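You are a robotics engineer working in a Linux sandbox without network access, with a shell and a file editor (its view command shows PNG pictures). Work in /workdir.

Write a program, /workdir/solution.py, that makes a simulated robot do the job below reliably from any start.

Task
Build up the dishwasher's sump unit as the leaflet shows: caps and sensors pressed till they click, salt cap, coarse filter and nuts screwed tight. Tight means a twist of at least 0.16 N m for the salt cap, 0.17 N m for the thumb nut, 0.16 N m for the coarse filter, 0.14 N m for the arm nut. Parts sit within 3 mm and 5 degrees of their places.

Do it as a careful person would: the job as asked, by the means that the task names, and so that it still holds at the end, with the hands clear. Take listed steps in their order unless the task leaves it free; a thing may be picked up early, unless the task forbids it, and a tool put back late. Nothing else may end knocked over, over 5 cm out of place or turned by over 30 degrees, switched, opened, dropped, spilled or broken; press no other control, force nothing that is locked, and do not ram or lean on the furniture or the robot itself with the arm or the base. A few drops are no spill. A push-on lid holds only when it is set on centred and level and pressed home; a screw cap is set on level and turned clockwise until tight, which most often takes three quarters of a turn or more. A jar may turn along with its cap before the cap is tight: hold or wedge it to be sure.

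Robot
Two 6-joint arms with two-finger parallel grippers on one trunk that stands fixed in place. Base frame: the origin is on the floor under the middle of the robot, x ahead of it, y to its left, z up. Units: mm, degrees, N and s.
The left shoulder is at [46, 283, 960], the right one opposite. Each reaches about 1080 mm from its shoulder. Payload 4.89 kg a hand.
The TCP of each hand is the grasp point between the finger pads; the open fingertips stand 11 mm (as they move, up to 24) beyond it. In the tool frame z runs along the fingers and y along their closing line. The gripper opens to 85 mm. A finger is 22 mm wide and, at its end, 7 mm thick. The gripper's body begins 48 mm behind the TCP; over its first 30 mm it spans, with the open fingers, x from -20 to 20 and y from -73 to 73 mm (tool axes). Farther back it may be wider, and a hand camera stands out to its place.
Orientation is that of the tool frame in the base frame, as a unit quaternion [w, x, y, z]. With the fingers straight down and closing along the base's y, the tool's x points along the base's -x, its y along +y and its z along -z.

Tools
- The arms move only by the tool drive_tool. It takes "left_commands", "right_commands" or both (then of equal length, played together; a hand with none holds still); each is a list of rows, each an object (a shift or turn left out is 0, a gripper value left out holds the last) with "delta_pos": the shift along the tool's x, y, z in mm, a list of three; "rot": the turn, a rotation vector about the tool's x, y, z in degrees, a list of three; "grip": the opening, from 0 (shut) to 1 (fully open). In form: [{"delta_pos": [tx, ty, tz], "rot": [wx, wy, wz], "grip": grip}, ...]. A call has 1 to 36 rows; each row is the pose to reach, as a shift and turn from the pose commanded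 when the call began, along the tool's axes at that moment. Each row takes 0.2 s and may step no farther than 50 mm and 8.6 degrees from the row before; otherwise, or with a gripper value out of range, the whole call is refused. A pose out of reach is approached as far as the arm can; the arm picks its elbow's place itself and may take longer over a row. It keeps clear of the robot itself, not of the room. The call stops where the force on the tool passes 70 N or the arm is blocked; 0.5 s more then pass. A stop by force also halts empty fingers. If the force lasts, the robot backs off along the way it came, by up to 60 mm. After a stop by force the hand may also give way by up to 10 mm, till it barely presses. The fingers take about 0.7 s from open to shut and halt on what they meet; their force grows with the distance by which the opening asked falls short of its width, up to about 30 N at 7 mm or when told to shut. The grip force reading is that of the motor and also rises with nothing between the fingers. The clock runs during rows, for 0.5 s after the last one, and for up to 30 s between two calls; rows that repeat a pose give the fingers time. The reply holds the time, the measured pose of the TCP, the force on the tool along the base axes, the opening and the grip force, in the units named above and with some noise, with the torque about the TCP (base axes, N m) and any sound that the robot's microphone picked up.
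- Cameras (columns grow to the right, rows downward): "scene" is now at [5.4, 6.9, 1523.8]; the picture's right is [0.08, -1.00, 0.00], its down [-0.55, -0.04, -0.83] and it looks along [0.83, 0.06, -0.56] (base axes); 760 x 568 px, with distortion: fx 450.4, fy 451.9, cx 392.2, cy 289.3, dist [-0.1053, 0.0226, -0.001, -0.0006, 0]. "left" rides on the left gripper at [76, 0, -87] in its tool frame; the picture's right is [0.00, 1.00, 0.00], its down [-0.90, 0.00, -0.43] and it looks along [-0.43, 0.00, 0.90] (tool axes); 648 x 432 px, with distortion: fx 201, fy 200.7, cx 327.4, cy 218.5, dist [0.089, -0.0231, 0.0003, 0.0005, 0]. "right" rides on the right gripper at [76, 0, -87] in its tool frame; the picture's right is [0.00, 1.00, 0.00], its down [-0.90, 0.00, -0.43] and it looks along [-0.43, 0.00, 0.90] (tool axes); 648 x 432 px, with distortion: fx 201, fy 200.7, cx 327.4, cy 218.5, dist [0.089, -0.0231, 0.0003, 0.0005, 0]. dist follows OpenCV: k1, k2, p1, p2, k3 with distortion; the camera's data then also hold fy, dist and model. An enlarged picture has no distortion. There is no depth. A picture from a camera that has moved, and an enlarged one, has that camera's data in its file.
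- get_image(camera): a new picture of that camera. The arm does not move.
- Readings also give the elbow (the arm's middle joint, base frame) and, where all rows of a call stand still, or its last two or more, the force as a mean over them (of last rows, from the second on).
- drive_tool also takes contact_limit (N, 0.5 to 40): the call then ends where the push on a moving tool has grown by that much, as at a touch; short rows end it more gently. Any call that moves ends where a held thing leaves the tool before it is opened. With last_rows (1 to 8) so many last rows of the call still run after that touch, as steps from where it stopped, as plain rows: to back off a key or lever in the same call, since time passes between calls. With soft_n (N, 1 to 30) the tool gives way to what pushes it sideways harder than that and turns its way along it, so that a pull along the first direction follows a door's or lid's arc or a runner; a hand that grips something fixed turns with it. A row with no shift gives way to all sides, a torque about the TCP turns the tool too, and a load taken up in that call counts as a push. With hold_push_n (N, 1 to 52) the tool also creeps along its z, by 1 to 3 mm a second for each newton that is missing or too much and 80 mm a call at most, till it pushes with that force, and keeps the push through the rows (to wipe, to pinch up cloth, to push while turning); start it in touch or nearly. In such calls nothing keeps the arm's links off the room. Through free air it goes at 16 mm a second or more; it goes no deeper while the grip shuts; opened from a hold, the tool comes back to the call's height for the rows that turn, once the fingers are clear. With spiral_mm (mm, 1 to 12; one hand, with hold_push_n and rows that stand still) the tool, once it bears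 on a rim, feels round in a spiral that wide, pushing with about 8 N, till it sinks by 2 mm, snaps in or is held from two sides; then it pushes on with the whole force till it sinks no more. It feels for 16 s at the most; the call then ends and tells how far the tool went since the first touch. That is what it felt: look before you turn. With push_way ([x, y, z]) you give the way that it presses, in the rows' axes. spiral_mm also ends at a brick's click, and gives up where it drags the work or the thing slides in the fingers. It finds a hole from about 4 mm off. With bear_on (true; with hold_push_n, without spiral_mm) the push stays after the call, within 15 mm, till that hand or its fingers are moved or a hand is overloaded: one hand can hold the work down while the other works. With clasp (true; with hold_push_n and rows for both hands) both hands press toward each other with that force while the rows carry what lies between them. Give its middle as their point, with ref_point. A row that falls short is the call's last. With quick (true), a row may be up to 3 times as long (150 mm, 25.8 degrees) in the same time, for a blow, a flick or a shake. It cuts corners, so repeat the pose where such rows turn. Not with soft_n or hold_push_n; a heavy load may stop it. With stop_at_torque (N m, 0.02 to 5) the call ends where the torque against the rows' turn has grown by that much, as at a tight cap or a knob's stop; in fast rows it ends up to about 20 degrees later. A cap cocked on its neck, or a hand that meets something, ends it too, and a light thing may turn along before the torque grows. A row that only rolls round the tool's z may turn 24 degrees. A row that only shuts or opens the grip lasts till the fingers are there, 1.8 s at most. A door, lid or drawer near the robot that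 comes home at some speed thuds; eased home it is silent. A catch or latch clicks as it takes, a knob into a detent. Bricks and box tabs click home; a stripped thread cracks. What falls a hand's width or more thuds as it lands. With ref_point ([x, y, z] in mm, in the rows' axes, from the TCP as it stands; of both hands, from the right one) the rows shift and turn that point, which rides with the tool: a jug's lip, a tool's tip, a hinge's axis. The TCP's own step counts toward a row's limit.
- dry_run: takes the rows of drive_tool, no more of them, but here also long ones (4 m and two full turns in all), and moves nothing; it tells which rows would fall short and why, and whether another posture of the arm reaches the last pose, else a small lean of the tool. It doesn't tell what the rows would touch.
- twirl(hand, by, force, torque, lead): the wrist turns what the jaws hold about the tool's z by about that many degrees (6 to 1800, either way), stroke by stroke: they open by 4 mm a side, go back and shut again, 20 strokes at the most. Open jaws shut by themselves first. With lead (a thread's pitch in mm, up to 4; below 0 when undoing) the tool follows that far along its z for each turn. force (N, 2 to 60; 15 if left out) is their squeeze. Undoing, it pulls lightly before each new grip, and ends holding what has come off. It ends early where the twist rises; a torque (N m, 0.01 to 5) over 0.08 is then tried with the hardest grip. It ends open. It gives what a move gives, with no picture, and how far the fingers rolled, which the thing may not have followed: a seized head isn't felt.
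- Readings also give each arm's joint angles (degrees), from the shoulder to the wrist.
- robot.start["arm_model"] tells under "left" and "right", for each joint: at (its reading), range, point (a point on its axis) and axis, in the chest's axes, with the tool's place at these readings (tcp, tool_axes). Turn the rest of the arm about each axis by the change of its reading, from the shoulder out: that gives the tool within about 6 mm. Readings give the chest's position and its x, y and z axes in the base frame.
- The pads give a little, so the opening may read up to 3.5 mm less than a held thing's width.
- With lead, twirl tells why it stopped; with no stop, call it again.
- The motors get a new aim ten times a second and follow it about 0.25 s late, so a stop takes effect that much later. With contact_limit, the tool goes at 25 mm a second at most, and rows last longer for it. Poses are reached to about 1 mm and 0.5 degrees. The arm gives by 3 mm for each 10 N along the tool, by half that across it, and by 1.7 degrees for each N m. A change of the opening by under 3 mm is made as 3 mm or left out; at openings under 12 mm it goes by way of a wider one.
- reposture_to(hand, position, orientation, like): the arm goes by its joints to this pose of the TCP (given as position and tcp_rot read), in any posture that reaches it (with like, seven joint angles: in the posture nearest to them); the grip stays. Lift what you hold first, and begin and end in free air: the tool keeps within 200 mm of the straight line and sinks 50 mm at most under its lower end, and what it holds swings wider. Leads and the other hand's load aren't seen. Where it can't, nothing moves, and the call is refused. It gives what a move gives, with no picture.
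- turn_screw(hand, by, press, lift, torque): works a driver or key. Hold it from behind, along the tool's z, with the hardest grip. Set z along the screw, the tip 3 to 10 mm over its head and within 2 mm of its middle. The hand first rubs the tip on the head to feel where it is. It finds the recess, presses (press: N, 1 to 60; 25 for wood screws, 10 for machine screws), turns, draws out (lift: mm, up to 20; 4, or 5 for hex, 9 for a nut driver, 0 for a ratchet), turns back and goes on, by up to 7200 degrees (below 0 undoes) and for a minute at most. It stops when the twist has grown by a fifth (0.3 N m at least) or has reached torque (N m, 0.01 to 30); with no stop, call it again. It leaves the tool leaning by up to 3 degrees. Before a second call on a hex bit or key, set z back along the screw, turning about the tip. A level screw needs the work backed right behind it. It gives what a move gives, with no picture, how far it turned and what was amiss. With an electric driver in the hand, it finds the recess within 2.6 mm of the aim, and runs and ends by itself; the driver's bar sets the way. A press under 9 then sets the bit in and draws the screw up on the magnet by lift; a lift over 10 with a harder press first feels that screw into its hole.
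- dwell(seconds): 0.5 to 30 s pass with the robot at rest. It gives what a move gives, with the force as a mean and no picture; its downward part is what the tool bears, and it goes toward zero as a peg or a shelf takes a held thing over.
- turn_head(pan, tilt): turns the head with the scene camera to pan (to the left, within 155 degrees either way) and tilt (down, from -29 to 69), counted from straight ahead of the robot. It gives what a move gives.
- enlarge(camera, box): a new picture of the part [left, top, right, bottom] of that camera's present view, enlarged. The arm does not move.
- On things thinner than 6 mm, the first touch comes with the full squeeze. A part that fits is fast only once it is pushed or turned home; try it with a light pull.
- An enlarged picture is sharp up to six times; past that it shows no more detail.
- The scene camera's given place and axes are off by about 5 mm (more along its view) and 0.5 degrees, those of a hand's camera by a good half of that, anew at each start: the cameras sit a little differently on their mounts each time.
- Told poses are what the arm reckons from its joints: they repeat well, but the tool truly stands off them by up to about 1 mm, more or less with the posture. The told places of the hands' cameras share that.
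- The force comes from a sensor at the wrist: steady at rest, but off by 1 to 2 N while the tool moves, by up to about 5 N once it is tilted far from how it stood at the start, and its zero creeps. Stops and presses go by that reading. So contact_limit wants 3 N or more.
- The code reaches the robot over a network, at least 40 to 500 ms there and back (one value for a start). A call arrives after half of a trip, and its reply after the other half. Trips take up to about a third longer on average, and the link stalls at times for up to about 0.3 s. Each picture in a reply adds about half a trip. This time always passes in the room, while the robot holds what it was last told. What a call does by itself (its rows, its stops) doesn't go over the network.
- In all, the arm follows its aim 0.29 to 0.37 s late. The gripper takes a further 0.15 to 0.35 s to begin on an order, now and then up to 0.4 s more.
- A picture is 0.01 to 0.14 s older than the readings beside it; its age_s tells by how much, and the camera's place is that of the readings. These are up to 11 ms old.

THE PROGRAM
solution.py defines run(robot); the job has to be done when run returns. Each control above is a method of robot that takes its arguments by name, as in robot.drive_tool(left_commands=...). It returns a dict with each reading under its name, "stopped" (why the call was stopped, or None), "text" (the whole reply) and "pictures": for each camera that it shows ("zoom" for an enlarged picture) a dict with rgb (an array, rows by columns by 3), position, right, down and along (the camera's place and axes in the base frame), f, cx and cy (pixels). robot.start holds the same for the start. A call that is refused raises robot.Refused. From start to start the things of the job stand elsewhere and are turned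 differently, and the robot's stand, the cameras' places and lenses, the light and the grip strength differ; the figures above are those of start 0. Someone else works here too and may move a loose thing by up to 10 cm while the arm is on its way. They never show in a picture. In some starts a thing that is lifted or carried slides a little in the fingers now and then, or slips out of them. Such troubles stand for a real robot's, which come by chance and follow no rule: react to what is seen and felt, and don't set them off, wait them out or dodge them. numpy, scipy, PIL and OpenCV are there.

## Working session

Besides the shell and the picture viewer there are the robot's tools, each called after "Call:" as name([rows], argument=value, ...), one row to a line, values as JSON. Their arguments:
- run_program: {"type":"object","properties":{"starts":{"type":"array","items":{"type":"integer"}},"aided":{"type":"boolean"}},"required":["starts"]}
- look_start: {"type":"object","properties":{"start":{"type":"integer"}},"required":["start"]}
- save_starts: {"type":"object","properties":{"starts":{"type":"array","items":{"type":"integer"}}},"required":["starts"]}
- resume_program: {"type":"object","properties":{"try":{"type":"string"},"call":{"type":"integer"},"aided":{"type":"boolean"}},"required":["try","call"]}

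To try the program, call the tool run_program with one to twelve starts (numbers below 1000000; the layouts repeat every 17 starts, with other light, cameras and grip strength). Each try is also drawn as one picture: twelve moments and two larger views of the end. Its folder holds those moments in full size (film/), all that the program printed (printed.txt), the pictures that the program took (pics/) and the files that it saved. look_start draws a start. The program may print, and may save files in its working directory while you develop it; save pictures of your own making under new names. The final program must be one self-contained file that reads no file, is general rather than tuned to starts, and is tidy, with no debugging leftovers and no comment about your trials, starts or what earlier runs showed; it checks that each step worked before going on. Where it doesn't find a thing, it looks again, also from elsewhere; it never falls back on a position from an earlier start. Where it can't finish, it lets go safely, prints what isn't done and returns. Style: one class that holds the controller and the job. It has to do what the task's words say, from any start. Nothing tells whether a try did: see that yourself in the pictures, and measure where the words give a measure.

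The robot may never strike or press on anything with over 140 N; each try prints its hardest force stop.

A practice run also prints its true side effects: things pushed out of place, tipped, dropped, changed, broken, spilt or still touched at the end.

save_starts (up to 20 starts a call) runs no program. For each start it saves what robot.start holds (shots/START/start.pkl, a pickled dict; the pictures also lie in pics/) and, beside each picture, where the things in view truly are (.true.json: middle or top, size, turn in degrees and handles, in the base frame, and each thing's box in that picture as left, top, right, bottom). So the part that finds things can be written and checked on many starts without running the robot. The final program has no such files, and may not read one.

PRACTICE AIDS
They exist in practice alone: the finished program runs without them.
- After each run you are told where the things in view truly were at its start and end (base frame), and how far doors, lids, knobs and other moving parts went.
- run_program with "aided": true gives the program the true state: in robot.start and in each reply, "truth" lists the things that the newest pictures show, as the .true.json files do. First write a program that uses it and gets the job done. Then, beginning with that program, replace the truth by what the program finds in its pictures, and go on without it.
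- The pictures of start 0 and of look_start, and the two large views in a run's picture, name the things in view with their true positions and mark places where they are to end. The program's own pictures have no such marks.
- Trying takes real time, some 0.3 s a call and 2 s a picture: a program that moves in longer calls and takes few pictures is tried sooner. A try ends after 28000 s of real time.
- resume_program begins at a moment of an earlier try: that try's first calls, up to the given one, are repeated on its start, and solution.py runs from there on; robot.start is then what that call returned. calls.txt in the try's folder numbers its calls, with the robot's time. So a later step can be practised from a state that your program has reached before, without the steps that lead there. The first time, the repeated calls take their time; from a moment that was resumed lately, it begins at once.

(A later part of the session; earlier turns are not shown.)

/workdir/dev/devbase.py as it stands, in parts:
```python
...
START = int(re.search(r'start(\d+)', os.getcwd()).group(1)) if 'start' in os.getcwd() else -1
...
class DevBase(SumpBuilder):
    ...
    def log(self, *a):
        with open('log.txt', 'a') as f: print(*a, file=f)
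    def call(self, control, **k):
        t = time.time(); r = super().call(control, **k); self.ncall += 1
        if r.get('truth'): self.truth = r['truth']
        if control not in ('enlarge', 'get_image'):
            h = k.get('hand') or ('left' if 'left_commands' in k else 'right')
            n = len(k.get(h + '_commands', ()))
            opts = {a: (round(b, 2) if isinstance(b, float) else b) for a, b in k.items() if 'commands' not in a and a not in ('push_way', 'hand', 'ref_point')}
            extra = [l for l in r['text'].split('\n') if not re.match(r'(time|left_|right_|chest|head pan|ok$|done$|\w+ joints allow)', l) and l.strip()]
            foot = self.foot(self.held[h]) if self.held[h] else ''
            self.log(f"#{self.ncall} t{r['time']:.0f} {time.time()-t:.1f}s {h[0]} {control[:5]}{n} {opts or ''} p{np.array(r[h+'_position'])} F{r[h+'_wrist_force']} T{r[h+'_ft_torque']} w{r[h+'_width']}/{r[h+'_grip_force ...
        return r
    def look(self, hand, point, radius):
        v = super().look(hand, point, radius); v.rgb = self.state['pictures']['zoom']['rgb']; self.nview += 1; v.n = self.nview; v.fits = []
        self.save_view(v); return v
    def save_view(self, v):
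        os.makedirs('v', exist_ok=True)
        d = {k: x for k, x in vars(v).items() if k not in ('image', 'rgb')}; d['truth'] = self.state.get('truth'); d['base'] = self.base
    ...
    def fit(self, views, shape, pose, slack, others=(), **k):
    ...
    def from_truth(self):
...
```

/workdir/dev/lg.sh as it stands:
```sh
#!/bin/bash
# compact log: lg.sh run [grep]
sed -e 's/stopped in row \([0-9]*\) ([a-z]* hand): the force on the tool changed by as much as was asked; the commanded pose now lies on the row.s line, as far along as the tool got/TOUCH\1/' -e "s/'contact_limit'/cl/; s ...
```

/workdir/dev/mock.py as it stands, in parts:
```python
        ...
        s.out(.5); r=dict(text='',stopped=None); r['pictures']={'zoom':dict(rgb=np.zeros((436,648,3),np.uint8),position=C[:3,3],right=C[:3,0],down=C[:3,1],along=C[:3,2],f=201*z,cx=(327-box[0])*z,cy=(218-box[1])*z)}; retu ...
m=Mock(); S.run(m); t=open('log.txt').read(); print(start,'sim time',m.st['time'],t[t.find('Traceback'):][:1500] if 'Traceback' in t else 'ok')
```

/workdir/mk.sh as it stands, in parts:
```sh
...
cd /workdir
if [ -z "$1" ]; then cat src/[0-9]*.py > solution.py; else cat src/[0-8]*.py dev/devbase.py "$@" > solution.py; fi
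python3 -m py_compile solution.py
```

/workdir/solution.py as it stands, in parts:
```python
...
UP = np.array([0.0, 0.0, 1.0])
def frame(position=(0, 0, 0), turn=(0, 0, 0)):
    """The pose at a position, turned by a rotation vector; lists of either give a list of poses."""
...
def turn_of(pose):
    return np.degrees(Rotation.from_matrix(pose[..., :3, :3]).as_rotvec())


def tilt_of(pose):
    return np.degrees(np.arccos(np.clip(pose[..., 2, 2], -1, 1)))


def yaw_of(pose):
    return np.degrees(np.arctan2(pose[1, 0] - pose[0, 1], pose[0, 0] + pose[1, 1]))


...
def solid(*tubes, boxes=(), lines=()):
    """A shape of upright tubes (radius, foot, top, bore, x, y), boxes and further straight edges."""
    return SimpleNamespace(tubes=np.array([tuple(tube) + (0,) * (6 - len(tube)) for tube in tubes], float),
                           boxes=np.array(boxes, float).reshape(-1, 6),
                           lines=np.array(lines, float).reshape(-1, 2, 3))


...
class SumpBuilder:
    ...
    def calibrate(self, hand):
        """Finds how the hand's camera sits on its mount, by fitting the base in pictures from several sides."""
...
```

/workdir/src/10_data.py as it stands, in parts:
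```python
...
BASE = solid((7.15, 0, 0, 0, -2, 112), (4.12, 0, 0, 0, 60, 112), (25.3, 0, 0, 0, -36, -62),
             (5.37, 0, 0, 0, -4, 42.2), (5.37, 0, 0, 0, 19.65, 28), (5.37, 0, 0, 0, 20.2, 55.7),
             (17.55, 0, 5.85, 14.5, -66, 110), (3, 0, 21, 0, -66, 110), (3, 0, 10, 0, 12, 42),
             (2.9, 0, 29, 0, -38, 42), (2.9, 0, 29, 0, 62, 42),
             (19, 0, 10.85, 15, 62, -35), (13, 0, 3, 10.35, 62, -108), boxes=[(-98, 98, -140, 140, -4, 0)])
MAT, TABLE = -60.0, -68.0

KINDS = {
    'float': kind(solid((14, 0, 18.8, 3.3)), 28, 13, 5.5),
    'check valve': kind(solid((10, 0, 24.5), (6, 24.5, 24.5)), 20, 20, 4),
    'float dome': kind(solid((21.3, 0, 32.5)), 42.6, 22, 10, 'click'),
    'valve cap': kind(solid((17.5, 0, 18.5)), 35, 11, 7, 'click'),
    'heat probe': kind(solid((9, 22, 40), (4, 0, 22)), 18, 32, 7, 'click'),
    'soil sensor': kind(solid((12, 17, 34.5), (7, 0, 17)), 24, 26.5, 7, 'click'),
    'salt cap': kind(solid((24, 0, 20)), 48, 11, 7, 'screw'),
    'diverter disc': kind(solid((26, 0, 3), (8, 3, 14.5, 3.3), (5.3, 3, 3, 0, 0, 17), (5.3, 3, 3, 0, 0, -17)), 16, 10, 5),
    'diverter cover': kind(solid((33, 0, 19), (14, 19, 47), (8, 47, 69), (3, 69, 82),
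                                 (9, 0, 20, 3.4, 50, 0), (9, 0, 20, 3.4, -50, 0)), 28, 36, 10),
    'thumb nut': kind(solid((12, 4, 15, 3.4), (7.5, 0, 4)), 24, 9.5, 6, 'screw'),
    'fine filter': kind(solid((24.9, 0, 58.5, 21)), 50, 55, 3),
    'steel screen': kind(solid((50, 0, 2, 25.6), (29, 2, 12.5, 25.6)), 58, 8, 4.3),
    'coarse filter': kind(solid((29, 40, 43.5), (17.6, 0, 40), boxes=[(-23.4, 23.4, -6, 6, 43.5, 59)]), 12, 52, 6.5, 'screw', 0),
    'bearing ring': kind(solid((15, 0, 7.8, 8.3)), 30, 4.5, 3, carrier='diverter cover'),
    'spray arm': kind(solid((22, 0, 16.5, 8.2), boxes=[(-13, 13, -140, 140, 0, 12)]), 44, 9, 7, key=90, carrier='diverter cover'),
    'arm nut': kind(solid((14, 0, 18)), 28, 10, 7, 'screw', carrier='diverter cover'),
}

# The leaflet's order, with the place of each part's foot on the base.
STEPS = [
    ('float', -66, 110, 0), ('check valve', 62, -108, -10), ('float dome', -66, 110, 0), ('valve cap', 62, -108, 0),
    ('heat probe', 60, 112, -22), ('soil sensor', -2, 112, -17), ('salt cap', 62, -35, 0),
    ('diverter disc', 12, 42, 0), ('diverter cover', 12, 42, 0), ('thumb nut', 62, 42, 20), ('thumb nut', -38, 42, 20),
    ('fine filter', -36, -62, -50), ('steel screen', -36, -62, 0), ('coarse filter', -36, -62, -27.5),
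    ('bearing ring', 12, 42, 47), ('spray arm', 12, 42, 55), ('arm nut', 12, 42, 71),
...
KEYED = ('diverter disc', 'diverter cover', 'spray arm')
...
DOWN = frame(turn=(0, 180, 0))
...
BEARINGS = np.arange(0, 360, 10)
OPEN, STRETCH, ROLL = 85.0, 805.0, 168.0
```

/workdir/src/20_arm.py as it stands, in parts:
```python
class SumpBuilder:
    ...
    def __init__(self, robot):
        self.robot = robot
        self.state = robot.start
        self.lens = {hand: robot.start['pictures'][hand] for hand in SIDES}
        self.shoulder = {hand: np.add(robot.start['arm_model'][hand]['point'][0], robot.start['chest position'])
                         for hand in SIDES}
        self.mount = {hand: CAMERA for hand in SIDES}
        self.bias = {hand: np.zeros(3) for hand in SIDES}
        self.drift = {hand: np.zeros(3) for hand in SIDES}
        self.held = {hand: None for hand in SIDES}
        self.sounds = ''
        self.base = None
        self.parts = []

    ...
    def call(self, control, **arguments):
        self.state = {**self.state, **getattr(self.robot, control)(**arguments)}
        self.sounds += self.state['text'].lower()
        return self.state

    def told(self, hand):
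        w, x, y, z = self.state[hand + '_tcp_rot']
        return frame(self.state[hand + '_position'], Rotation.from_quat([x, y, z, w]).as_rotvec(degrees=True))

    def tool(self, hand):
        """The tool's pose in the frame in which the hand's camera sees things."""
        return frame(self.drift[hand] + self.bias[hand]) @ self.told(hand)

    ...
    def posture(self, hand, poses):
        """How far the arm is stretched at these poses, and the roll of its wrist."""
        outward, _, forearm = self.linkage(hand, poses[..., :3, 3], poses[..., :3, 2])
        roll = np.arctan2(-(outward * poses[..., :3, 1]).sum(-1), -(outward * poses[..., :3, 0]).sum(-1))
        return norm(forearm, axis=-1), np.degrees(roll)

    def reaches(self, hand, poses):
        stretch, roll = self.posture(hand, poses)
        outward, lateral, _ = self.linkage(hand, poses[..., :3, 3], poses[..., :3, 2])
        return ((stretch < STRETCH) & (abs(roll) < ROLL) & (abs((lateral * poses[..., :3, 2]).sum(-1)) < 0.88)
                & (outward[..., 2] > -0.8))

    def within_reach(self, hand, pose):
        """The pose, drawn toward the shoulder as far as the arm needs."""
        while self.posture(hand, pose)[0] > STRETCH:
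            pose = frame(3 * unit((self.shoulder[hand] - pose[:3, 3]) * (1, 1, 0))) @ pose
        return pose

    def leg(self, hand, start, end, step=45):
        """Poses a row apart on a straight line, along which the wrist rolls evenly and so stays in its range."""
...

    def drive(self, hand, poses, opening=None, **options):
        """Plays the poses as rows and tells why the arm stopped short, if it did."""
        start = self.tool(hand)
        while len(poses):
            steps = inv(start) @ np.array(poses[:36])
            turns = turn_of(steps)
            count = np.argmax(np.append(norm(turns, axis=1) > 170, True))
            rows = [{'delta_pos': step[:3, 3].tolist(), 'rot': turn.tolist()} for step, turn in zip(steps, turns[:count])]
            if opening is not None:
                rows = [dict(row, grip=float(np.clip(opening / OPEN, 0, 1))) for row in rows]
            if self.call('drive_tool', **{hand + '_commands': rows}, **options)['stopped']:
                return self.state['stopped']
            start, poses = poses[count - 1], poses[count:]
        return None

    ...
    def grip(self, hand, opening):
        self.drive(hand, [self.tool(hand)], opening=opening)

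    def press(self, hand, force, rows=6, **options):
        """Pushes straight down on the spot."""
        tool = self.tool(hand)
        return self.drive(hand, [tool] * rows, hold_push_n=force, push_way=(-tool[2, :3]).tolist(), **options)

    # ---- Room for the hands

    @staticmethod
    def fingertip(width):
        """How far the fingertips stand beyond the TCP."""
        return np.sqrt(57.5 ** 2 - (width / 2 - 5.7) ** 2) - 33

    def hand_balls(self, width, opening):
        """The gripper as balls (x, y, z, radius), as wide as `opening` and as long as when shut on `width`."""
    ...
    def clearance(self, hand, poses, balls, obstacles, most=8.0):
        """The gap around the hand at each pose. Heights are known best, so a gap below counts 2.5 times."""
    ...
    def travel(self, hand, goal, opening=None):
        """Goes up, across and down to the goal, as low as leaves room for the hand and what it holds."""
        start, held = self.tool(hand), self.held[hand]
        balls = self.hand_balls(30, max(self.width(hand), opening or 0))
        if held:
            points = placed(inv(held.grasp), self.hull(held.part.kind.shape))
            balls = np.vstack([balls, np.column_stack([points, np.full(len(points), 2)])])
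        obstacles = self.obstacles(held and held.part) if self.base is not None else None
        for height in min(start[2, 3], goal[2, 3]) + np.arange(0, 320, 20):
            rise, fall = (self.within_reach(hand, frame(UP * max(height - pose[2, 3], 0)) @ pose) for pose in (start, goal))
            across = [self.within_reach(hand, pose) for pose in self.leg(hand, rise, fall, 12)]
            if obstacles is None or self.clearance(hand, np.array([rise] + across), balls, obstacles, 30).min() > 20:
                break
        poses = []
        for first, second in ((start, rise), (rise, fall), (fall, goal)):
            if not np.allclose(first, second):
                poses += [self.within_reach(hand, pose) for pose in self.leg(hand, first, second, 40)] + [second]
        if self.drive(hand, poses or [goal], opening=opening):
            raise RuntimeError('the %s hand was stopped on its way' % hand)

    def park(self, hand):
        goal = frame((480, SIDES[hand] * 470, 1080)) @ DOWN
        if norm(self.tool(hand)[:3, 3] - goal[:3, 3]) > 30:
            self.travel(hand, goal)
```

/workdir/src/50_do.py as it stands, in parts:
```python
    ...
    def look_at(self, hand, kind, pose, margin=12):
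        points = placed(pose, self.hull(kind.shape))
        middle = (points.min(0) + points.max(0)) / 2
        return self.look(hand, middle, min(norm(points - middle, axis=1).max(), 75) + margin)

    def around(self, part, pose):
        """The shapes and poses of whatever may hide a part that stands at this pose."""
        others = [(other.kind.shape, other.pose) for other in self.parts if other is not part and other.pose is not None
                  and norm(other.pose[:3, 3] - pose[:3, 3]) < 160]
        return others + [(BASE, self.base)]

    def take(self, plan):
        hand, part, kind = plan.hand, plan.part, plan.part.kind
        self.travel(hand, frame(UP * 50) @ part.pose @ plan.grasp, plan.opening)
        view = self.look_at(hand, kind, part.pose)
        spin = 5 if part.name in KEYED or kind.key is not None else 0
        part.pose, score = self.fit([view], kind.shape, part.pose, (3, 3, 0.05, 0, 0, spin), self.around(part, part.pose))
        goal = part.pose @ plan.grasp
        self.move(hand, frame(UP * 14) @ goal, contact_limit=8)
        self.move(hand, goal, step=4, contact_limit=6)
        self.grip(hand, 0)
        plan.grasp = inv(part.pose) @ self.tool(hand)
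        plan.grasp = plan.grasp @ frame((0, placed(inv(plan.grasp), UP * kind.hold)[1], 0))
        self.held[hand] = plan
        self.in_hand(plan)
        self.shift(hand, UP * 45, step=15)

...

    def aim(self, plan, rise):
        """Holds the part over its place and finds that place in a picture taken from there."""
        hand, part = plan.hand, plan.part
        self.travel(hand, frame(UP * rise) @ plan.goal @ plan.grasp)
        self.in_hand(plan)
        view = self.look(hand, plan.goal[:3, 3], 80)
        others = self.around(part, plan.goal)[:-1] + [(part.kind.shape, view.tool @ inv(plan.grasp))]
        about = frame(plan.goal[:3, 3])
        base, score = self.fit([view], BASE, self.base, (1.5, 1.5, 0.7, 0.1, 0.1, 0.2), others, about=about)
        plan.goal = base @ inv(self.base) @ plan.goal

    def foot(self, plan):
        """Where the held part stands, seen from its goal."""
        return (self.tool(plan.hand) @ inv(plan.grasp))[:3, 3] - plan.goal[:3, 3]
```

View /workdir/pics/a.png

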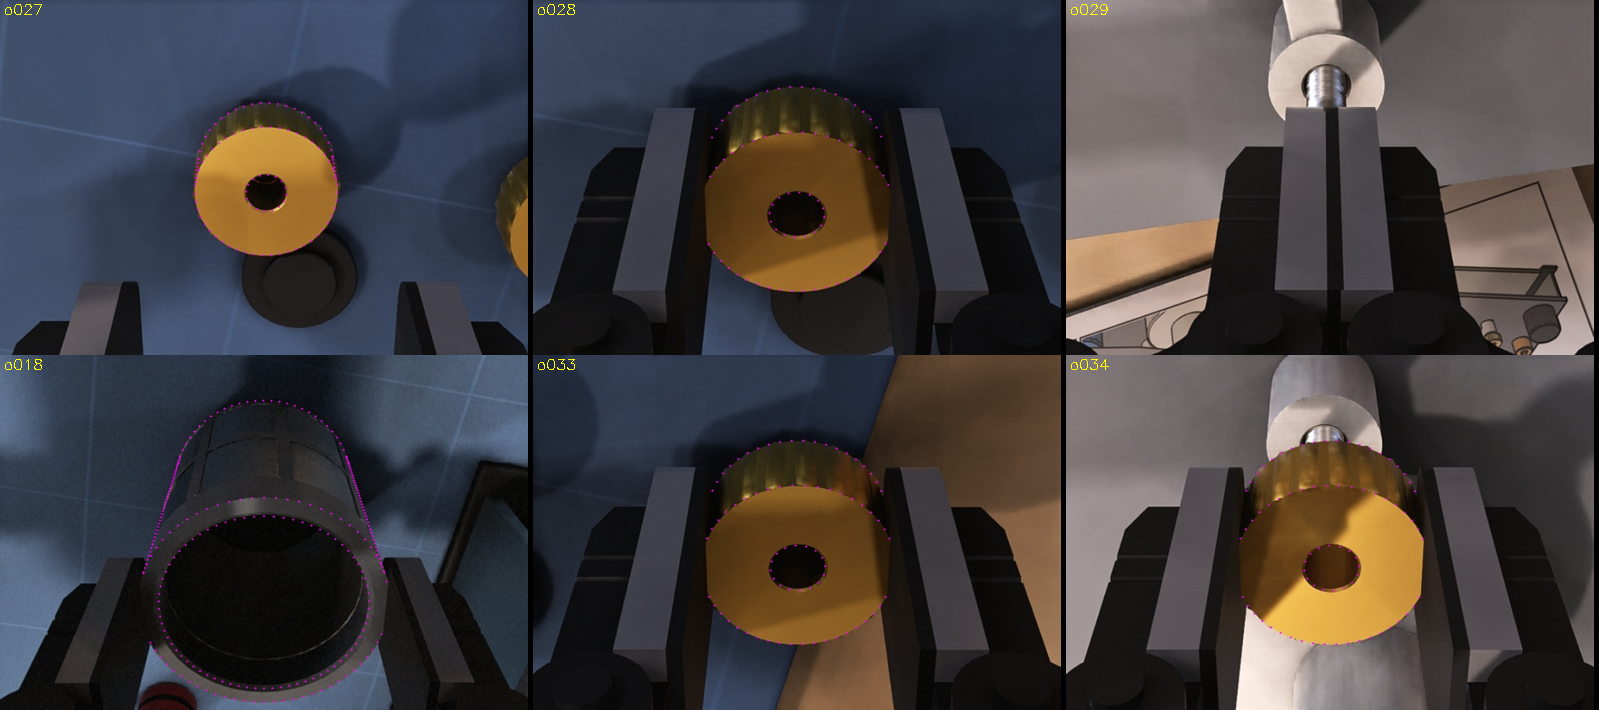

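```bash
cd /workdir
python3 - <<'E'
import sys,re; sys.path.insert(0,'/workdir/dev'); from sub import sub
s=open('src/10_data.py').read()
head='''def grip(width, height, depth, key=None, aside=0):
    """A way to hold a part: across `width` at a `height`, the fingertips up to `depth` past that point.
    `key` is the bearing that the hand must have where the part isn't round there."""
    return SimpleNamespace(width=width, point=np.array([0.0, aside, height]), depth=depth, key=key)


def kind(shape, grips, entry, fixing='set', pitch=0, carrier='base'):
    """A kind of part. The first grip serves for fitting it; it first meets its seat `entry` above its place."""
    return SimpleNamespace(shape=shape, grips=grips, entry=entry, fixing=fixing, pitch=pitch, carrier=carrier)


'''
kinds='''KINDS = {
    'float': kind(solid((14, 0, 18.8, 3.3)), [grip(28, 13, 5.5)], 21),
    'check valve': kind(solid((10, 0, 24.5), (6, 24.5, 24.5)), [grip(20, 21, 2.7)], 17),
    'float dome': kind(solid((21.3, 0, 32.5)), [grip(42.6, 22, 10)], 21, 'click'),
    'valve cap': kind(solid((17.5, 0, 18.5)), [grip(35, 11, 7)], 12, 'click'),
    'heat probe': kind(solid((9, 22, 40), (4, 0, 22)), [grip(18, 32, 7)], 22, 'click'),
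    'soil sensor': kind(solid((12, 17, 34.5), (7, 0, 17)), [grip(24, 26.5, 7)], 17, 'click'),
    'salt cap': kind(solid((24, 0, 20)), [grip(48, 11, 7)], 11, 'screw', 4),
    'diverter disc': kind(solid((26, 0, 3), (8, 3, 14.5, 3.3), (5.3, 3, 3, 0, 0, 17), (5.3, 3, 3, 0, 0, -17)), [grip(16, 10, 5)], 10),
    'diverter cover': kind(solid((33, 0, 19), (14, 19, 47), (8, 47, 69), (3, 69, 82),
                                 (9, 0, 20, 3.4, 50, 0), (9, 0, 20, 3.4, -50, 0)), [grip(28, 36, 10)], 29),
    'thumb nut': kind(solid((12, 4, 15, 3.4), (7.5, 0, 4)), [grip(24, 9.5, 6)], 9, 'screw', 1),
    'fine filter': kind(solid((24.9, 0, 58.5, 21)), [grip(50, 55, 3)], 50),
    'steel screen': kind(solid((50, 0, 2, 25.6), (29, 2, 12.5, 25.6)), [grip(58, 8, 4.3)], 9),
    'coarse filter': kind(solid((29, 40, 43.5), (17.6, 0, 40), boxes=[(-23.4, 23.4, -6, 6, 43.5, 59)]), [grip(12, 52, 6.5, 0)], 40, 'screw', 4),
    'bearing ring': kind(solid((15, 0, 7.8, 8.3)), [grip(30, 4.5, 3)], 35, carrier='diverter cover'),
    'spray arm': kind(solid((22, 0, 16.5, 8.2), boxes=[(-13, 13, -140, 140, 0, 12)]), [grip(44, 9, 7, 90), grip(33, 6, 4, 90, 45)], 27, carrier='diverter cover'),
    'arm nut': kind(solid((14, 0, 18)), [grip(28, 10, 7)], 11, 'screw', 1, carrier='diverter cover'),
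}
'''
s=head+s[s.index('BASE = '):s.index('KINDS = ')]+kinds+s[s.index('\n# The leaflet'):]
s=s.replace("('check valve', 62, -108, -10)","('check valve', 62, -108, -14)")
open('src/10_data.py','w').write(s)
sub('src/20_arm.py',"        self.held = {hand: None","        self.aimed = {hand: self.told(hand) for hand in SIDES}\n        self.held = {hand: None")
s=open('src/20_arm.py').read()
a,b=s.index('    def drive('),s.index('    # ---- Room')
s=s[:a]+'''    def drive(self, hand, poses, openings=None, **options):
        """Plays the poses as rows and tells why the arm stopped short, if it did."""
        poses = frame(-self.drift[hand] - self.bias[hand]) @ np.array(poses)
        openings = np.broadcast_to(np.nan if openings is None else openings, len(poses))
        while len(poses):
            steps = inv(self.aimed[hand]) @ poses[:36]
            turns = turn_of(steps)
            count = np.argmax(np.append(norm(turns, axis=1) > 170, True))
            rows = [{'delta_pos': step[:3, 3].tolist(), 'rot': turn.tolist()} for step, turn in zip(steps, turns[:count])]
            for row, opening in zip(rows, openings):
                if not np.isnan(opening):
                    row['grip'] = float(np.clip(opening / OPEN, 0, 1))
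            stopped = self.call('drive_tool', **{hand + '_commands': rows}, **options)['stopped']
            self.aimed[hand] = self.told(hand) if stopped else poses[count - 1]
            if stopped:
                return stopped
            poses, openings = poses[count:], openings[count:]
        return None

    def aim(self, hand):
        """The pose that the tool was last told to reach."""
        return frame(self.drift[hand] + self.bias[hand]) @ self.aimed[hand]

    def move(self, hand, goal, step=45, **options):
        return self.drive(hand, self.leg(hand, self.aim(hand), goal, step), **options)

    def shift(self, hand, vector, step=45, **options):
        count = max(1, int(np.ceil(norm(vector) / step)))
        return self.drive(hand, frame(np.outer(np.arange(1, count + 1) / count, vector)) @ self.aim(hand), **options)

    def set_fingers(self, hand, opening):
        return self.drive(hand, [self.aim(hand)], opening)

'''+s[b:]
s=s.replace("start, held = self.tool(hand), self.held[hand]","start, held = self.aim(hand), self.held[hand]").replace("[goal], opening=opening)","[goal], opening)")
open('src/20_arm.py','w').write(s)
E
cat > src/40_plan.py <<'E'
    # ---- Grasps

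    def grasps(self, grip, leans):
        """All ways to take a grip, as tool poses in the part's frame, indexed by lean, depth and bearing."""
        depths = grip.depth * np.array([1, 0.65, 0.3])
        return (frame(grip.point, np.outer(BEARINGS, UP)) @ frame(turn=np.outer(leans, (0, -1, 0)))[:, None, None]
                @ DOWN @ frame(np.outer(depths - self.fingertip(grip.width), UP))[:, None])

    def room(self, hand, poses, width, play, obstacles, rise):
        """The gap around the open hand at each pose; far below zero where it can't come down from `rise` above."""
        flat = poses.reshape(-1, 4, 4)
        usable = self.reaches(hand, flat) & self.reaches(hand, frame(UP * rise) @ flat) & (flat[:, 2, 2] < -0.3)
        gaps = np.full(len(flat), -99.0)
        if usable.any():
            gaps[usable] = self.clearance(hand, flat[usable], self.hand_balls(width, width + play), obstacles)
        return gaps.reshape(poses.shape[:-2])

    def plan(self, part, grip, goal, keyed, rise, leans=np.arange(-70, 71, 10)):
        """The best hand and grasp for bringing a part to the goal, which may be turned about its axis unless `keyed`."""
        grasps, obstacles, best = self.grasps(grip, leans), self.obstacles(part), None
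        takes, puts = part.pose @ grasps, goal @ grasps
        for hand, play in ((hand, play) for hand in SIDES for play in (10, 5)):
            merits = []
            for poses, height in ((takes, 50), (puts, rise)):
                gaps = self.room(hand, poses, grip.width, play, obstacles, height)
                stretch, roll = self.posture(hand, poses)
                merits.append(np.where(gaps > 2.5, np.minimum(gaps, 6) + 0.6 * (play - 10), -99) - abs(roll) / 400
                              - np.maximum(stretch - 770, 0) / 50 - (180 - tilt_of(poses)) / 40)
            if grip.key is not None:
                merits[0][..., BEARINGS % 180 != grip.key] = -99
            count = len(BEARINGS)
            turns = [0, count // 2] if keyed else range(count)
            total = np.stack([merits[0] + np.roll(merits[1], -turn, 2) for turn in turns], -1)
            total -= (np.where(leans > 0, leans / 25, -leans / 100)[:, None] + np.array([0, 1, 2.5]))[..., None, None]
            lean, depth, bearing, turn = np.unravel_index(total.argmax(), total.shape)
            if total.max() > (best.merit if best else -50):
                grasp = grasps[lean, depth, bearing]
                best = SimpleNamespace(hand=hand, part=part, grip=grip, grasp=grasp, merit=total.max(), lean=leans[lean],
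                                       opening=grip.width + play,
                                       goal=puts[lean, depth, (bearing + turns[turn]) % count] @ inv(grasp))
        return best

    def plan_strokes(self, part, seat, leans=np.arange(-40, 41, 5)):
        """The hand, grasp and range of bearings that give the longest strokes for screwing a part down to its seat."""
        grip, best = part.kind.grips[0], None
        grasps, obstacles = self.grasps(grip, leans), self.obstacles(part)
        poses = frame(seat[:3, 3]) @ grasps
        for hand in SIDES:
            free = self.room(hand, poses, grip.width, 8, obstacles, 30) > 2.5
            rolls = self.posture(hand, poses)[1]
            for lean, depth, start in zip(*np.nonzero(free)):
                steps = (start - np.arange(len(BEARINGS))) % len(BEARINGS)
                going = free[lean, depth, steps[1:]] & (abs(np.diff(rolls[lean, depth, steps])) < 90)
                stroke = 10 * np.argmin(np.append(going, False))
                merit = min(stroke, 200) - abs(leans[lean]) - 25 * depth - abs(rolls[lean, depth, start] + stroke / 2) / 20
                if stroke >= 30 and merit > (best.merit if best else -999):
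                    best = SimpleNamespace(hand=hand, grasp=grasps[lean, depth, 0], start=BEARINGS[start], stroke=stroke,
                                           merit=merit, lean=leans[lean])
        return best

E
python3 - <<'E'
import sys,re; sys.path.insert(0,'/workdir/dev'); from sub import sub
s=open('/workdir/src/50_do.py').read()
s=s.replace("part.name in KEYED or kind.key is not None","part.name in KEYED or plan.grip.key is not None").replace("self.grip(hand, 0)","self.set_fingers(hand, 0)").replace("UP * kind.hold","plan.grip.point").replace("def aim(self, plan","def hover(self, plan")
s=s.replace("        self.shift(hand, UP * 45, step=15)","        if self.shift(hand, UP * 45, step=15):\n            raise RuntimeError('lost')")
s=s.replace("others, about=about)\n        plan.goal = base @ inv(self.base) @ plan.goal","""others, about=about, reaches=(8, 6, 4, 3, 2, 1.5, 1, 1))
        change = frame(base[:3, 3], UP * yaw_of(base)) @ inv(self.base)
        plan.goal, self.base = base @ inv(self.base) @ plan.goal, change @ self.base
        for other in self.parts:
            if other.done:
                other.pose = change @ other.pose""").replace("(1.5, 1.5, 0.7, 0.1, 0.1, 0.2)","(3, 3, 0.5, 0.1, 0.1, 1)")
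open('/workdir/src/50_do.py','w').write(s)
sub('dev/devbase.py',"        return r\n    def look","        return r\n    def drive(self, hand, *a, **k):\n        r = super().drive(hand, *a, **k); d = inv(self.aimed[hand]) @ self.told(hand)\n        with open('err.txt', 'a') as f: print(self.ncall, hand, int(bool(r)), *(self.told(hand)[:3,3]-self.aimed[hand][:3,3]).round(2), *turn_of(d).round(2), *self.state[hand+'_wrist_force'], file=f)\n        return r\n    def look")
E
cat > dev/exp2.py <<'E'
class Dev(DevBase):
    def setup(self):
        self.from_truth()
        self.parts.append(SimpleNamespace(name='arm nut', kind=KINDS['arm nut'], pose=frame((706, 412, 748)), done=False))
        self.park('right'); b, s = self.calibrate('left'); self.base = frame(b[:3,3], UP*yaw_of(b))
        self.park('left'); b, s = self.calibrate('right'); self.bias['right'] = self.base[:3,3]-b[:3,3]
        for p in self.parts: p.pose[2,3] = self.base[2,3]+MAT
    def extra_views(self, hand, part):
        for yaw in (50, -50):
            top = part.kind.shape.tubes[:,2].max()
            self.travel(hand, self.within_reach(hand, frame(part.pose[:3,3]+UP*(top+60), UP*yaw) @ DOWN), 85)
            v = self.look_at(hand, part.kind, part.pose, 10)
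            part.pose, _ = self.fit([v], part.kind.shape, part.pose, (10,10,0,0,0,0), reaches=(6,5,3,2,1))
    def trial(self, i):
        name, x, y, z = STEPS[i]; self.log('=====', name)
        part = next(p for p in self.parts if p.name == name and not p.done); kind = part.kind
        rise = kind.entry + 10
        if name == 'spray arm':
            plan = self.plan(part, kind.grips[1], frame((-18,0,0)) @ part.pose, True, 45); self.extra_views(plan.hand, part)
            self.take(plan); self.move(plan.hand, frame(UP*5) @ plan.goal @ plan.grasp); self.shift(plan.hand, -UP*8, 2, contact_limit=4)
            part.pose = self.tool(plan.hand) @ inv(plan.grasp); self.set_fingers(plan.hand, plan.opening); self.held[plan.hand] = None; self.shift(plan.hand, UP*40)
        for attempt in range(3):
            plan = self.plan(part, kind.grips[0], self.base @ frame((x, y, z)), name in KEYED, rise)
            self.log('plan', plan.hand, plan.lean, plan.merit, plan.grasp[:3,3]); hand = plan.hand
            self.park('left' if hand == 'right' else 'right')
            if name in ('arm nut', 'coarse filter', 'steel screen'): self.extra_views(hand, part)
            try:
                self.take(plan); self.hover(plan, rise); break
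            except RuntimeError as e:
                self.log('LOST', e); self.held[hand] = None; self.shift(hand, UP*40); self.set_fingers(hand, 85); r = self.call('get_image', camera='scene')
                t = min((t for t in r['truth'] if t['name'] == name), key=lambda t: norm(np.array(t['centre'])-self.tool(hand)[:3,3])); self.log(t)
                part.pose = frame((*t['centre'][:2], t['foot_top_z'][0]), (0,0,t['yaw'] + (90 if name != 'coarse filter' else 0)))
        self.move(hand, frame(UP*(rise-7)) @ plan.goal @ plan.grasp)
        def down(limit, to=-4):
            for k in range(5):
                f = self.foot(plan); v = np.array([0,0,max(to-f[2], -16)])
                if k == 0: v[:2] = -f[:2]
                if self.shift(hand, v, step=2, contact_limit=limit) or self.foot(plan)[2] < to+1: break
        down(4); down(8)
        if kind.fixing == 'screw': self.screw_trial(plan)
        else: part.pose = self.tool(hand) @ inv(plan.grasp)
        hand = plan.hand; part.done = True
        self.set_fingers(hand, plan.opening); self.held[hand] = None
        self.shift(hand, UP*40, step=15)
        v = self.look_at(hand, kind, part.pose)
        part.pose, _ = self.fit([v], kind.shape, part.pose, (1,1,3,0,0,0), self.around(part, part.pose))
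    def screw_trial(self, plan):
        part, kind = plan.part, plan.part.kind; grip = kind.grips[0]
        sp = self.plan_strokes(part, plan.goal); self.log('strokes', sp.hand, sp.lean, sp.start, sp.stroke)
        hand = plan.hand; part.pose = self.tool(hand) @ inv(plan.grasp); h = self.foot(plan)[2]; spot = np.append(part.pose[:2,3], plan.goal[2,3])
        def helix(start, angle, step, load):
            a = np.linspace(0, angle, 1+int(np.ceil(angle/step)))[1:]; c = start
            return frame(spot + np.outer(-a/360*kind.pitch - load, UP), np.outer(-a, UP)) @ frame(-spot) @ c
        self.drive(hand, helix(self.aim(hand), 30, 6, 1), stop_at_torque=.12); total = 30; bar = yaw_of(part.pose) - 30
        self.set_fingers(hand, grip.width+8); self.held[hand] = None; self.shift(hand, UP*30)
        if sp.hand != hand: self.park(hand)
        hand = plan.hand = sp.hand; plan.grasp = sp.grasp; at = None
        for n in range(40):
            b = sp.start if grip.key is None else sp.start - (sp.start - bar) % 180
            stroke = min(sp.stroke - (sp.start - b), 180 if grip.key is not None else 160)
            h_now = max(h - total/360*kind.pitch, -1)
            pose = lambda b: frame(spot + UP*h_now, UP*b) @ sp.grasp
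            if at is None:
                self.travel(hand, frame(UP*30) @ pose(b), grip.width+8); self.move(hand, pose(b), 10); self.set_fingers(hand, 0)
            else:
                if grip.key is not None:
                    self.set_fingers(hand, grip.width+8); self.shift(hand, UP*25); self.move(hand, frame(UP*25) @ pose(b)); self.move(hand, pose(b), 10); self.set_fingers(hand, 0)
                else:
                    back = [pose(a) for a in np.linspace(at, b, 1+int(np.ceil((b-at)/20)))[1:]]
                    rows = [self.aim(hand)] + back + [back[-1]]*2
                    self.drive(hand, rows, [grip.width+8]*(len(rows)-1)+[0], quick=True)
            start = self.tool(hand)
            stopped = self.drive(hand, helix(self.aim(hand), stroke, 8, .7), stop_at_torque=.12)
            got = -yaw_of(self.tool(hand) @ inv(start)); got += 360*(got < -20); total += got; at = b - got; bar = at
            self.log('   total', round(total), 'dz', round((self.tool(hand)-start)[2,3],2))
            if stopped: break
        self.held[hand] = plan; part.pose = frame(spot + UP*max(h - total/360*kind.pitch, 0), UP*bar)
        for k in range(16):
            rows = helix(self.aim(hand), 3, 3, 0)
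            self.drive(hand, [rows[0]]*3)
            if 'crack' in self.state['text']: break
def run(robot):
    d = Dev(robot)
    try:
        d.setup()
        for i in {11:[6], 28:[8,14,15,16], 45:[8,10], 62:[11,12,13]}[START]: d.trial(i)
    except Exception:
        d.log(traceback.format_exc())
E
./mk.sh dev/exp2.py; for s in 11 28 45 62; do python3 dev/mock.py $s; grep strokes /tmp/mock/000_start$s/log.txt; done
```

```text
11 sim time 78.60000000000001 Traceback (most recent call last):
  File "/workdir/solution.py", line 752, in run
    for i in {11:[6], 28:[8,14,15,16], 45:[8,10], 62:[11,12,13]}[START]: d.trial(i)
                                                                         ~~~~~~~^^^
  File "/workdir/solution.py", line 706, in trial
    if kind.fixing == 'screw': self.screw_trial(plan)
                               ~~~~~~~~~~~~~~~~^^^^^^
  File "/workdir/solution.py", line 737, in screw_trial
    self.drive(hand, rows, [grip.width+8]*(len(rows)-1)+[0], quick=True)
    ~~~~~~~~~~^^^^^^^^^^^^^^^^^^^^^^^^^^^^^^^^^^^^^^^^^^^^^^^^^^^^^^^^^^
  File "/workdir/solution.py", line 638, in drive
    r = super().drive(hand, *a, **k); d = inv(self.aimed[hand]) @ self.told(hand)
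  File "/workdir/solution.py", line 201, in drive
    stopped = self.call('drive_tool', **{hand + '_commands': rows}, **options)['stopped']
              ~~~~~~~~~^^^^^^^^^^^^^^^^^^^^^^^^^^^^^^^^^^^^^^^^^^^^^^^^^^^^^^^
  File "/workdir/solution.py", line 627, in call
    t = time.time(); r = super().call(control, **k); self.ncall += 1
                         ~~~~~~~~~~~~^^^^^^^^^^^^^^
  File "/workdir/solution.py", line 130, in call
    self.state = {**self.state, **getattr(self.robot, control)(**arguments)}
                                  ~~~~~~~~~~~~~~~~~~~~~~~~~~~~^^^^^^^^^^^^^
  File "/workdir/dev/mock.py", line 25, in drive_tool
    assert norm(D[:3,3])<=50 and norm(turn_of(D))<=(24 if norm(turn_of(D)[:2])<1e-3 else 8.6),(i,D[:3,3],turn_of
strokes left 25 50 150
28 sim time 544.0999999999996 ok
strokes left 0 20 200
45 sim time 104.89999999999996 Traceback (most recent call last):
  File "/workdir/solution.py", line 752, in run
    for i in {11:[6], 28:[8,14,15,16], 45:[8,10], 62:[11,12,13]}[START]: d.trial(i)
                                                                         ~~~~~~~^^^
  File "/workdir/solution.py", line 706, in trial
    if kind.fixing == 'screw': self.screw_trial(plan)
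                               ~~~~~~~~~~~~~~~~^^^^^^
  File "/workdir/solution.py", line 737, in screw_trial
    self.drive(hand, rows, [grip.width+8]*(len(rows)-1)+[0], quick=True)
    ~~~~~~~~~~^^^^^^^^^^^^^^^^^^^^^^^^^^^^^^^^^^^^^^^^^^^^^^^^^^^^^^^^^^
  File "/workdir/solution.py", line 638, in drive
    r = super().drive(hand, *a, **k); d = inv(self.aimed[hand]) @ self.told(hand)
  File "/workdir/solution.py", line 201, in drive
    stopped = self.call('drive_tool', **{hand + '_commands': rows}, **options)['stopped']
              ~~~~~~~~~^^^^^^^^^^^^^^^^^^^^^^^^^^^^^^^^^^^^^^^^^^^^^^^^^^^^^^^
  File "/workdir/solution.py", line 627, in call
    t = time.time(); r = super().call(control, **k); self.ncall += 1
                         ~~~~~~~~~~~~^^^^^^^^^^^^^^
  File "/workdir/solution.py", line 130, in call
    self.state = {**self.state, **getattr(self.robot, control)(**arguments)}
                                  ~~~~~~~~~~~~~~~~~~~~~~~~~~~~^^^^^^^^^^^^^
  File "/workdir/dev/mock.py", line 25, in drive_tool
    assert norm(D[:3,3])<=50 and norm(turn_of(D))<=(24 if norm(turn_of(D)[:2])<1e-3 else 8.6),(i,D[:3,3],turn_of
strokes left 20 90 180
62 sim time 843.800000000001 ok
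strokes right 0 60 200
```

```bash
cd /workdir; sed -i "s/<=(24 if norm/<=(25.8 if k.get('quick') else 24 if norm/" dev/mock.py; sed -i "s/t\[t.find('Traceback'):\]\[:1500\]/t[t.find('Traceback'):][-500:]/" dev/mock.py; for s in 11 45; do python3 dev/mock.py $s; done
```

```text
11 sim time 409.8999999999999 ok
45 sim time 451.8 ok
```

Call:
run_program(starts=[11,28,45,62], aided=true)

```text
start 11: the program ran to its end; ended at 106 s after 66 calls; force stops 0; side effects: none; picture: runs/012_start11/film.png
truly, at the start (base frame, mm): check valve middle [840.0, -168.0, 760.0], turned -126.0 degrees; float middle [686.0, 234.0, 757.0], turned -134.0 degrees; diverter disc middle [666.0, 305.0, 755.0], turned 102.0 degrees; diverter cover middle [795.0, 325.0, 789.0], turned -90.0 degrees; fine filter middle [750.0, -150.0, 777.0], turned -90.0 degrees; steel screen middle [662.0, -264.0, 754.0], turned -14.0 degrees; bearing ring middle [896.0, 432.0, 752.0], turned -116.0 degrees; spray arm middle [675.0, 50.0, 756.0], turned -90.0 degrees; valve cap middle [688.0, -137.0, 757.0], turned 22.0 degrees; soil sensor middle [835.0, 235.0, 765.0], turned -90.0 degrees; heat probe middle [785.0, 235.0, 768.0], turned -90.0 degrees; float dome middle [917.0, 287.0, 764.0], turned -124.0 degrees; salt cap middle [805.0, -281.0, 758.0], turned 111.0 degrees; thumb nut middle [813.0, 399.0, 755.0], turned 142.0 degrees; thumb nut middle [809.0, 453.0, 755.0], turned -115.0 degrees; coarse filter middle [910.0, -284.0, 778.0], turned -143.0 degrees
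truly, at the end (base frame, mm): check valve middle [840.0, -168.0, 760.0], turned -127.0 degrees; float middle [686.0, 234.0, 757.0], turned -134.0 degrees; diverter disc middle [666.0, 305.0, 755.0], turned 102.0 degrees; diverter cover middle [795.0, 325.0, 789.0], turned -90.0 degrees; fine filter middle [750.0, -150.0, 777.0], turned -90.0 degrees; steel screen middle [662.0, -264.0, 754.0], turned -14.0 degrees; bearing ring middle [896.0, 432.0, 752.0], turned -116.0 degrees; spray arm middle [675.0, 50.0, 756.0], turned -90.0 degrees; valve cap middle [688.0, -137.0, 757.0], turned 22.0 degrees; soil sensor middle [835.0, 235.0, 765.0], turned -90.0 degrees; heat probe middle [785.0, 235.0, 768.0], turned -90.0 degrees; float dome middle [917.0, 287.0, 764.0], turned -124.0 degrees; salt cap middle [892.0, 15.0, 822.0], turned -53.0 degrees; thumb nut middle [813.0, 399.0, 755.0], turned 142.0 degrees; thumb nut middle [809.0, 453.0, 755.0], turned -115.0 degrees; coarse filter middle [910.0, -284.0, 778.0], turned -143.0 degrees

start 28: the program ran to its end; ended at 570 s after 227 calls; force stops 0; side effects: none; picture: runs/012_start28/film.png
truly, at the start (base frame, mm): check valve middle [840.0, -168.0, 760.0], turned -126.0 degrees; float middle [686.0, 234.0, 757.0], turned -134.0 degrees; diverter disc middle [666.0, 305.0, 755.0], turned 102.0 degrees; diverter cover middle [795.0, 325.0, 789.0], turned -90.0 degrees; fine filter middle [750.0, -150.0, 777.0], turned -90.0 degrees; steel screen middle [662.0, -264.0, 754.0], turned -14.0 degrees; bearing ring middle [896.0, 432.0, 752.0], turned -116.0 degrees; spray arm middle [675.0, 50.0, 756.0], turned -90.0 degrees; valve cap middle [688.0, -137.0, 757.0], turned 22.0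 degrees; soil sensor middle [835.0, 235.0, 765.0], turned -90.0 degrees; heat probe middle [785.0, 235.0, 768.0], turned -90.0 degrees; float dome middle [917.0, 287.0, 764.0], turned -124.0 degrees; salt cap middle [805.0, -281.0, 758.0], turned 111.0 degrees; thumb nut middle [813.0, 399.0, 755.0], turned 142.0 degrees; thumb nut middle [809.0, 453.0, 755.0], turned -115.0 degrees; coarse filter middle [910.0, -284.0, 778.0], turned -143.0 degrees
truly, at the end (base frame, mm): check valve middle [840.0, -168.0, 760.0], turned -127.0 degrees; float middle [686.0, 234.0, 757.0], turned -134.0 degrees; diverter disc middle [666.0, 305.0, 755.0], turned 102.0 degrees; diverter cover middle [842.0, 91.0, 849.0], turned -90.0 degrees; fine filter middle [750.0, -150.0, 777.0], turned -90.0 degrees; steel screen middle [662.0, -264.0, 754.0], turned -14.0 degrees; bearing ring middle [842.0, 92.0, 860.0], turned -142.0 degrees; spray arm middle [675.0, 50.0, 756.0], turned -90.0 degrees; valve cap middle [688.0, -137.0, 757.0], turned 22.0 degrees; soil sensor middle [835.0, 235.0, 765.0], turned -90.0 degrees; heat probe middle [785.0, 235.0, 768.0], turned -90.0 degrees; float dome middle [917.0, 287.0, 764.0], turned -124.0 degrees; salt cap middle [805.0, -281.0, 758.0], turned 111.0 degrees; thumb nut middle [813.0, 399.0, 755.0], turned 142.0 degrees; thumb nut middle [809.0, 453.0, 755.0], turned -115.0 degrees; coarse filter middle [910.0, -284.0, 778.0], turned -143.0 degrees

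start 45: the program ran to its end; ended at 246 s after 110 calls; force stops 0; side effects: none; picture: runs/012_start45/film.png
truly, at the start (base frame, mm): check valve middle [840.0, -168.0, 760.0], turned -126.0 degrees; float middle [686.0, 234.0, 757.0], turned -134.0 degrees; diverter disc middle [666.0, 305.0, 755.0], turned 102.0 degrees; diverter cover middle [795.0, 325.0, 789.0], turned -90.0 degrees; fine filter middle [750.0, -150.0, 777.0], turned -90.0 degrees; steel screen middle [662.0, -264.0, 754.0], turned -14.0 degrees; bearing ring middle [896.0, 432.0, 752.0], turned -116.0 degrees; spray arm middle [675.0, 50.0, 756.0], turned -90.0 degrees; valve cap middle [688.0, -137.0, 757.0], turned 22.0 degrees; soil sensor middle [835.0, 235.0, 765.0], turned -90.0 degrees; heat probe middle [785.0, 235.0, 768.0], turned -90.0 degrees; float dome middle [917.0, 287.0, 764.0], turned -124.0 degrees; salt cap middle [805.0, -281.0, 758.0], turned 111.0 degrees; thumb nut middle [813.0, 399.0, 755.0], turned 142.0 degrees; thumb nut middle [809.0, 453.0, 755.0], turned -115.0 degrees; coarse filter middle [910.0, -284.0, 778.0], turned -143.0 degrees
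truly, at the end (base frame, mm): check valve middle [840.0, -168.0, 760.0], turned -127.0 degrees; float middle [686.0, 234.0, 757.0], turned -134.0 degrees; diverter disc middle [666.0, 305.0, 755.0], turned 102.0 degrees; diverter cover middle [842.0, 92.0, 849.0], turned -90.0 degrees; fine filter middle [750.0, -150.0, 777.0], turned -90.0 degrees; steel screen middle [662.0, -264.0, 754.0], turned -14.0 degrees; bearing ring middle [896.0, 432.0, 752.0], turned -116.0 degrees; spray arm middle [675.0, 50.0, 756.0], turned -90.0 degrees; valve cap middle [688.0, -137.0, 757.0], turned 22.0 degrees; soil sensor middle [835.0, 235.0, 765.0], turned -90.0 degrees; heat probe middle [785.0, 235.0, 768.0], turned -90.0 degrees; float dome middle [917.0, 287.0, 764.0], turned -124.0 degrees; salt cap middle [805.0, -281.0, 758.0], turned 111.0 degrees; thumb nut middle [792.0, 92.0, 835.0], turned 100.0 degrees; thumb nut middle [809.0, 453.0, 755.0], turned -115.0 degrees; coarse filter middle [910.0, -284.0, 778.0], turned -143.0 degrees

start 62: the program ran to its end; ended at 166 s after 114 calls; force stops 0; side effects: none; picture: runs/012_start62/film.png
truly, at the start (base frame, mm): check valve middle [840.0, -168.0, 760.0], turned -126.0 degrees; float middle [686.0, 234.0, 757.0], turned -134.0 degrees; diverter disc middle [666.0, 305.0, 755.0], turned 102.0 degrees; diverter cover middle [795.0, 325.0, 789.0], turned -90.0 degrees; fine filter middle [750.0, -150.0, 777.0], turned -90.0 degrees; steel screen middle [662.0, -264.0, 754.0], turned -14.0 degrees; bearing ring middle [896.0, 432.0, 752.0], turned -116.0 degrees; spray arm middle [675.0, 50.0, 756.0], turned -90.0 degrees; valve cap middle [688.0, -137.0, 757.0], turned 22.0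 degrees; soil sensor middle [835.0, 235.0, 765.0], turned -90.0 degrees; heat probe middle [785.0, 235.0, 768.0], turned -90.0 degrees; float dome middle [917.0, 287.0, 764.0], turned -124.0 degrees; salt cap middle [805.0, -281.0, 758.0], turned 111.0 degrees; thumb nut middle [813.0, 399.0, 755.0], turned 142.0 degrees; thumb nut middle [809.0, 453.0, 755.0], turned -115.0 degrees; coarse filter middle [910.0, -284.0, 778.0], turned -143.0 degrees
truly, at the end (base frame, mm): check valve middle [840.0, -168.0, 760.0], turned -127.0 degrees; float middle [686.0, 234.0, 757.0], turned -134.0 degrees; diverter disc middle [666.0, 305.0, 755.0], turned 102.0 degrees; diverter cover middle [795.0, 325.0, 789.0], turned -90.0 degrees; fine filter middle [796.0, -18.0, 789.0], turned -79.0 degrees; steel screen middle [796.0, -19.0, 814.0], turned 1.0 degrees; bearing ring middle [896.0, 432.0, 752.0], turned -116.0 degrees; spray arm middle [675.0, 50.0, 756.0], turned -90.0 degrees; valve cap middle [688.0, -137.0, 757.0], turned 22.0 degrees; soil sensor middle [835.0, 235.0, 765.0], turned -90.0 degrees; heat probe middle [785.0, 235.0, 768.0], turned -90.0 degrees; float dome middle [917.0, 287.0, 764.0], turned -124.0 degrees; salt cap middle [805.0, -281.0, 758.0], turned 111.0 degrees; thumb nut middle [813.0, 398.0, 755.0], turned 142.0 degrees; thumb nut middle [809.0, 453.0, 755.0], turned -115.0 degrees; coarse filter middle [795.0, -19.0, 811.0], turned 24.0 degrees
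```

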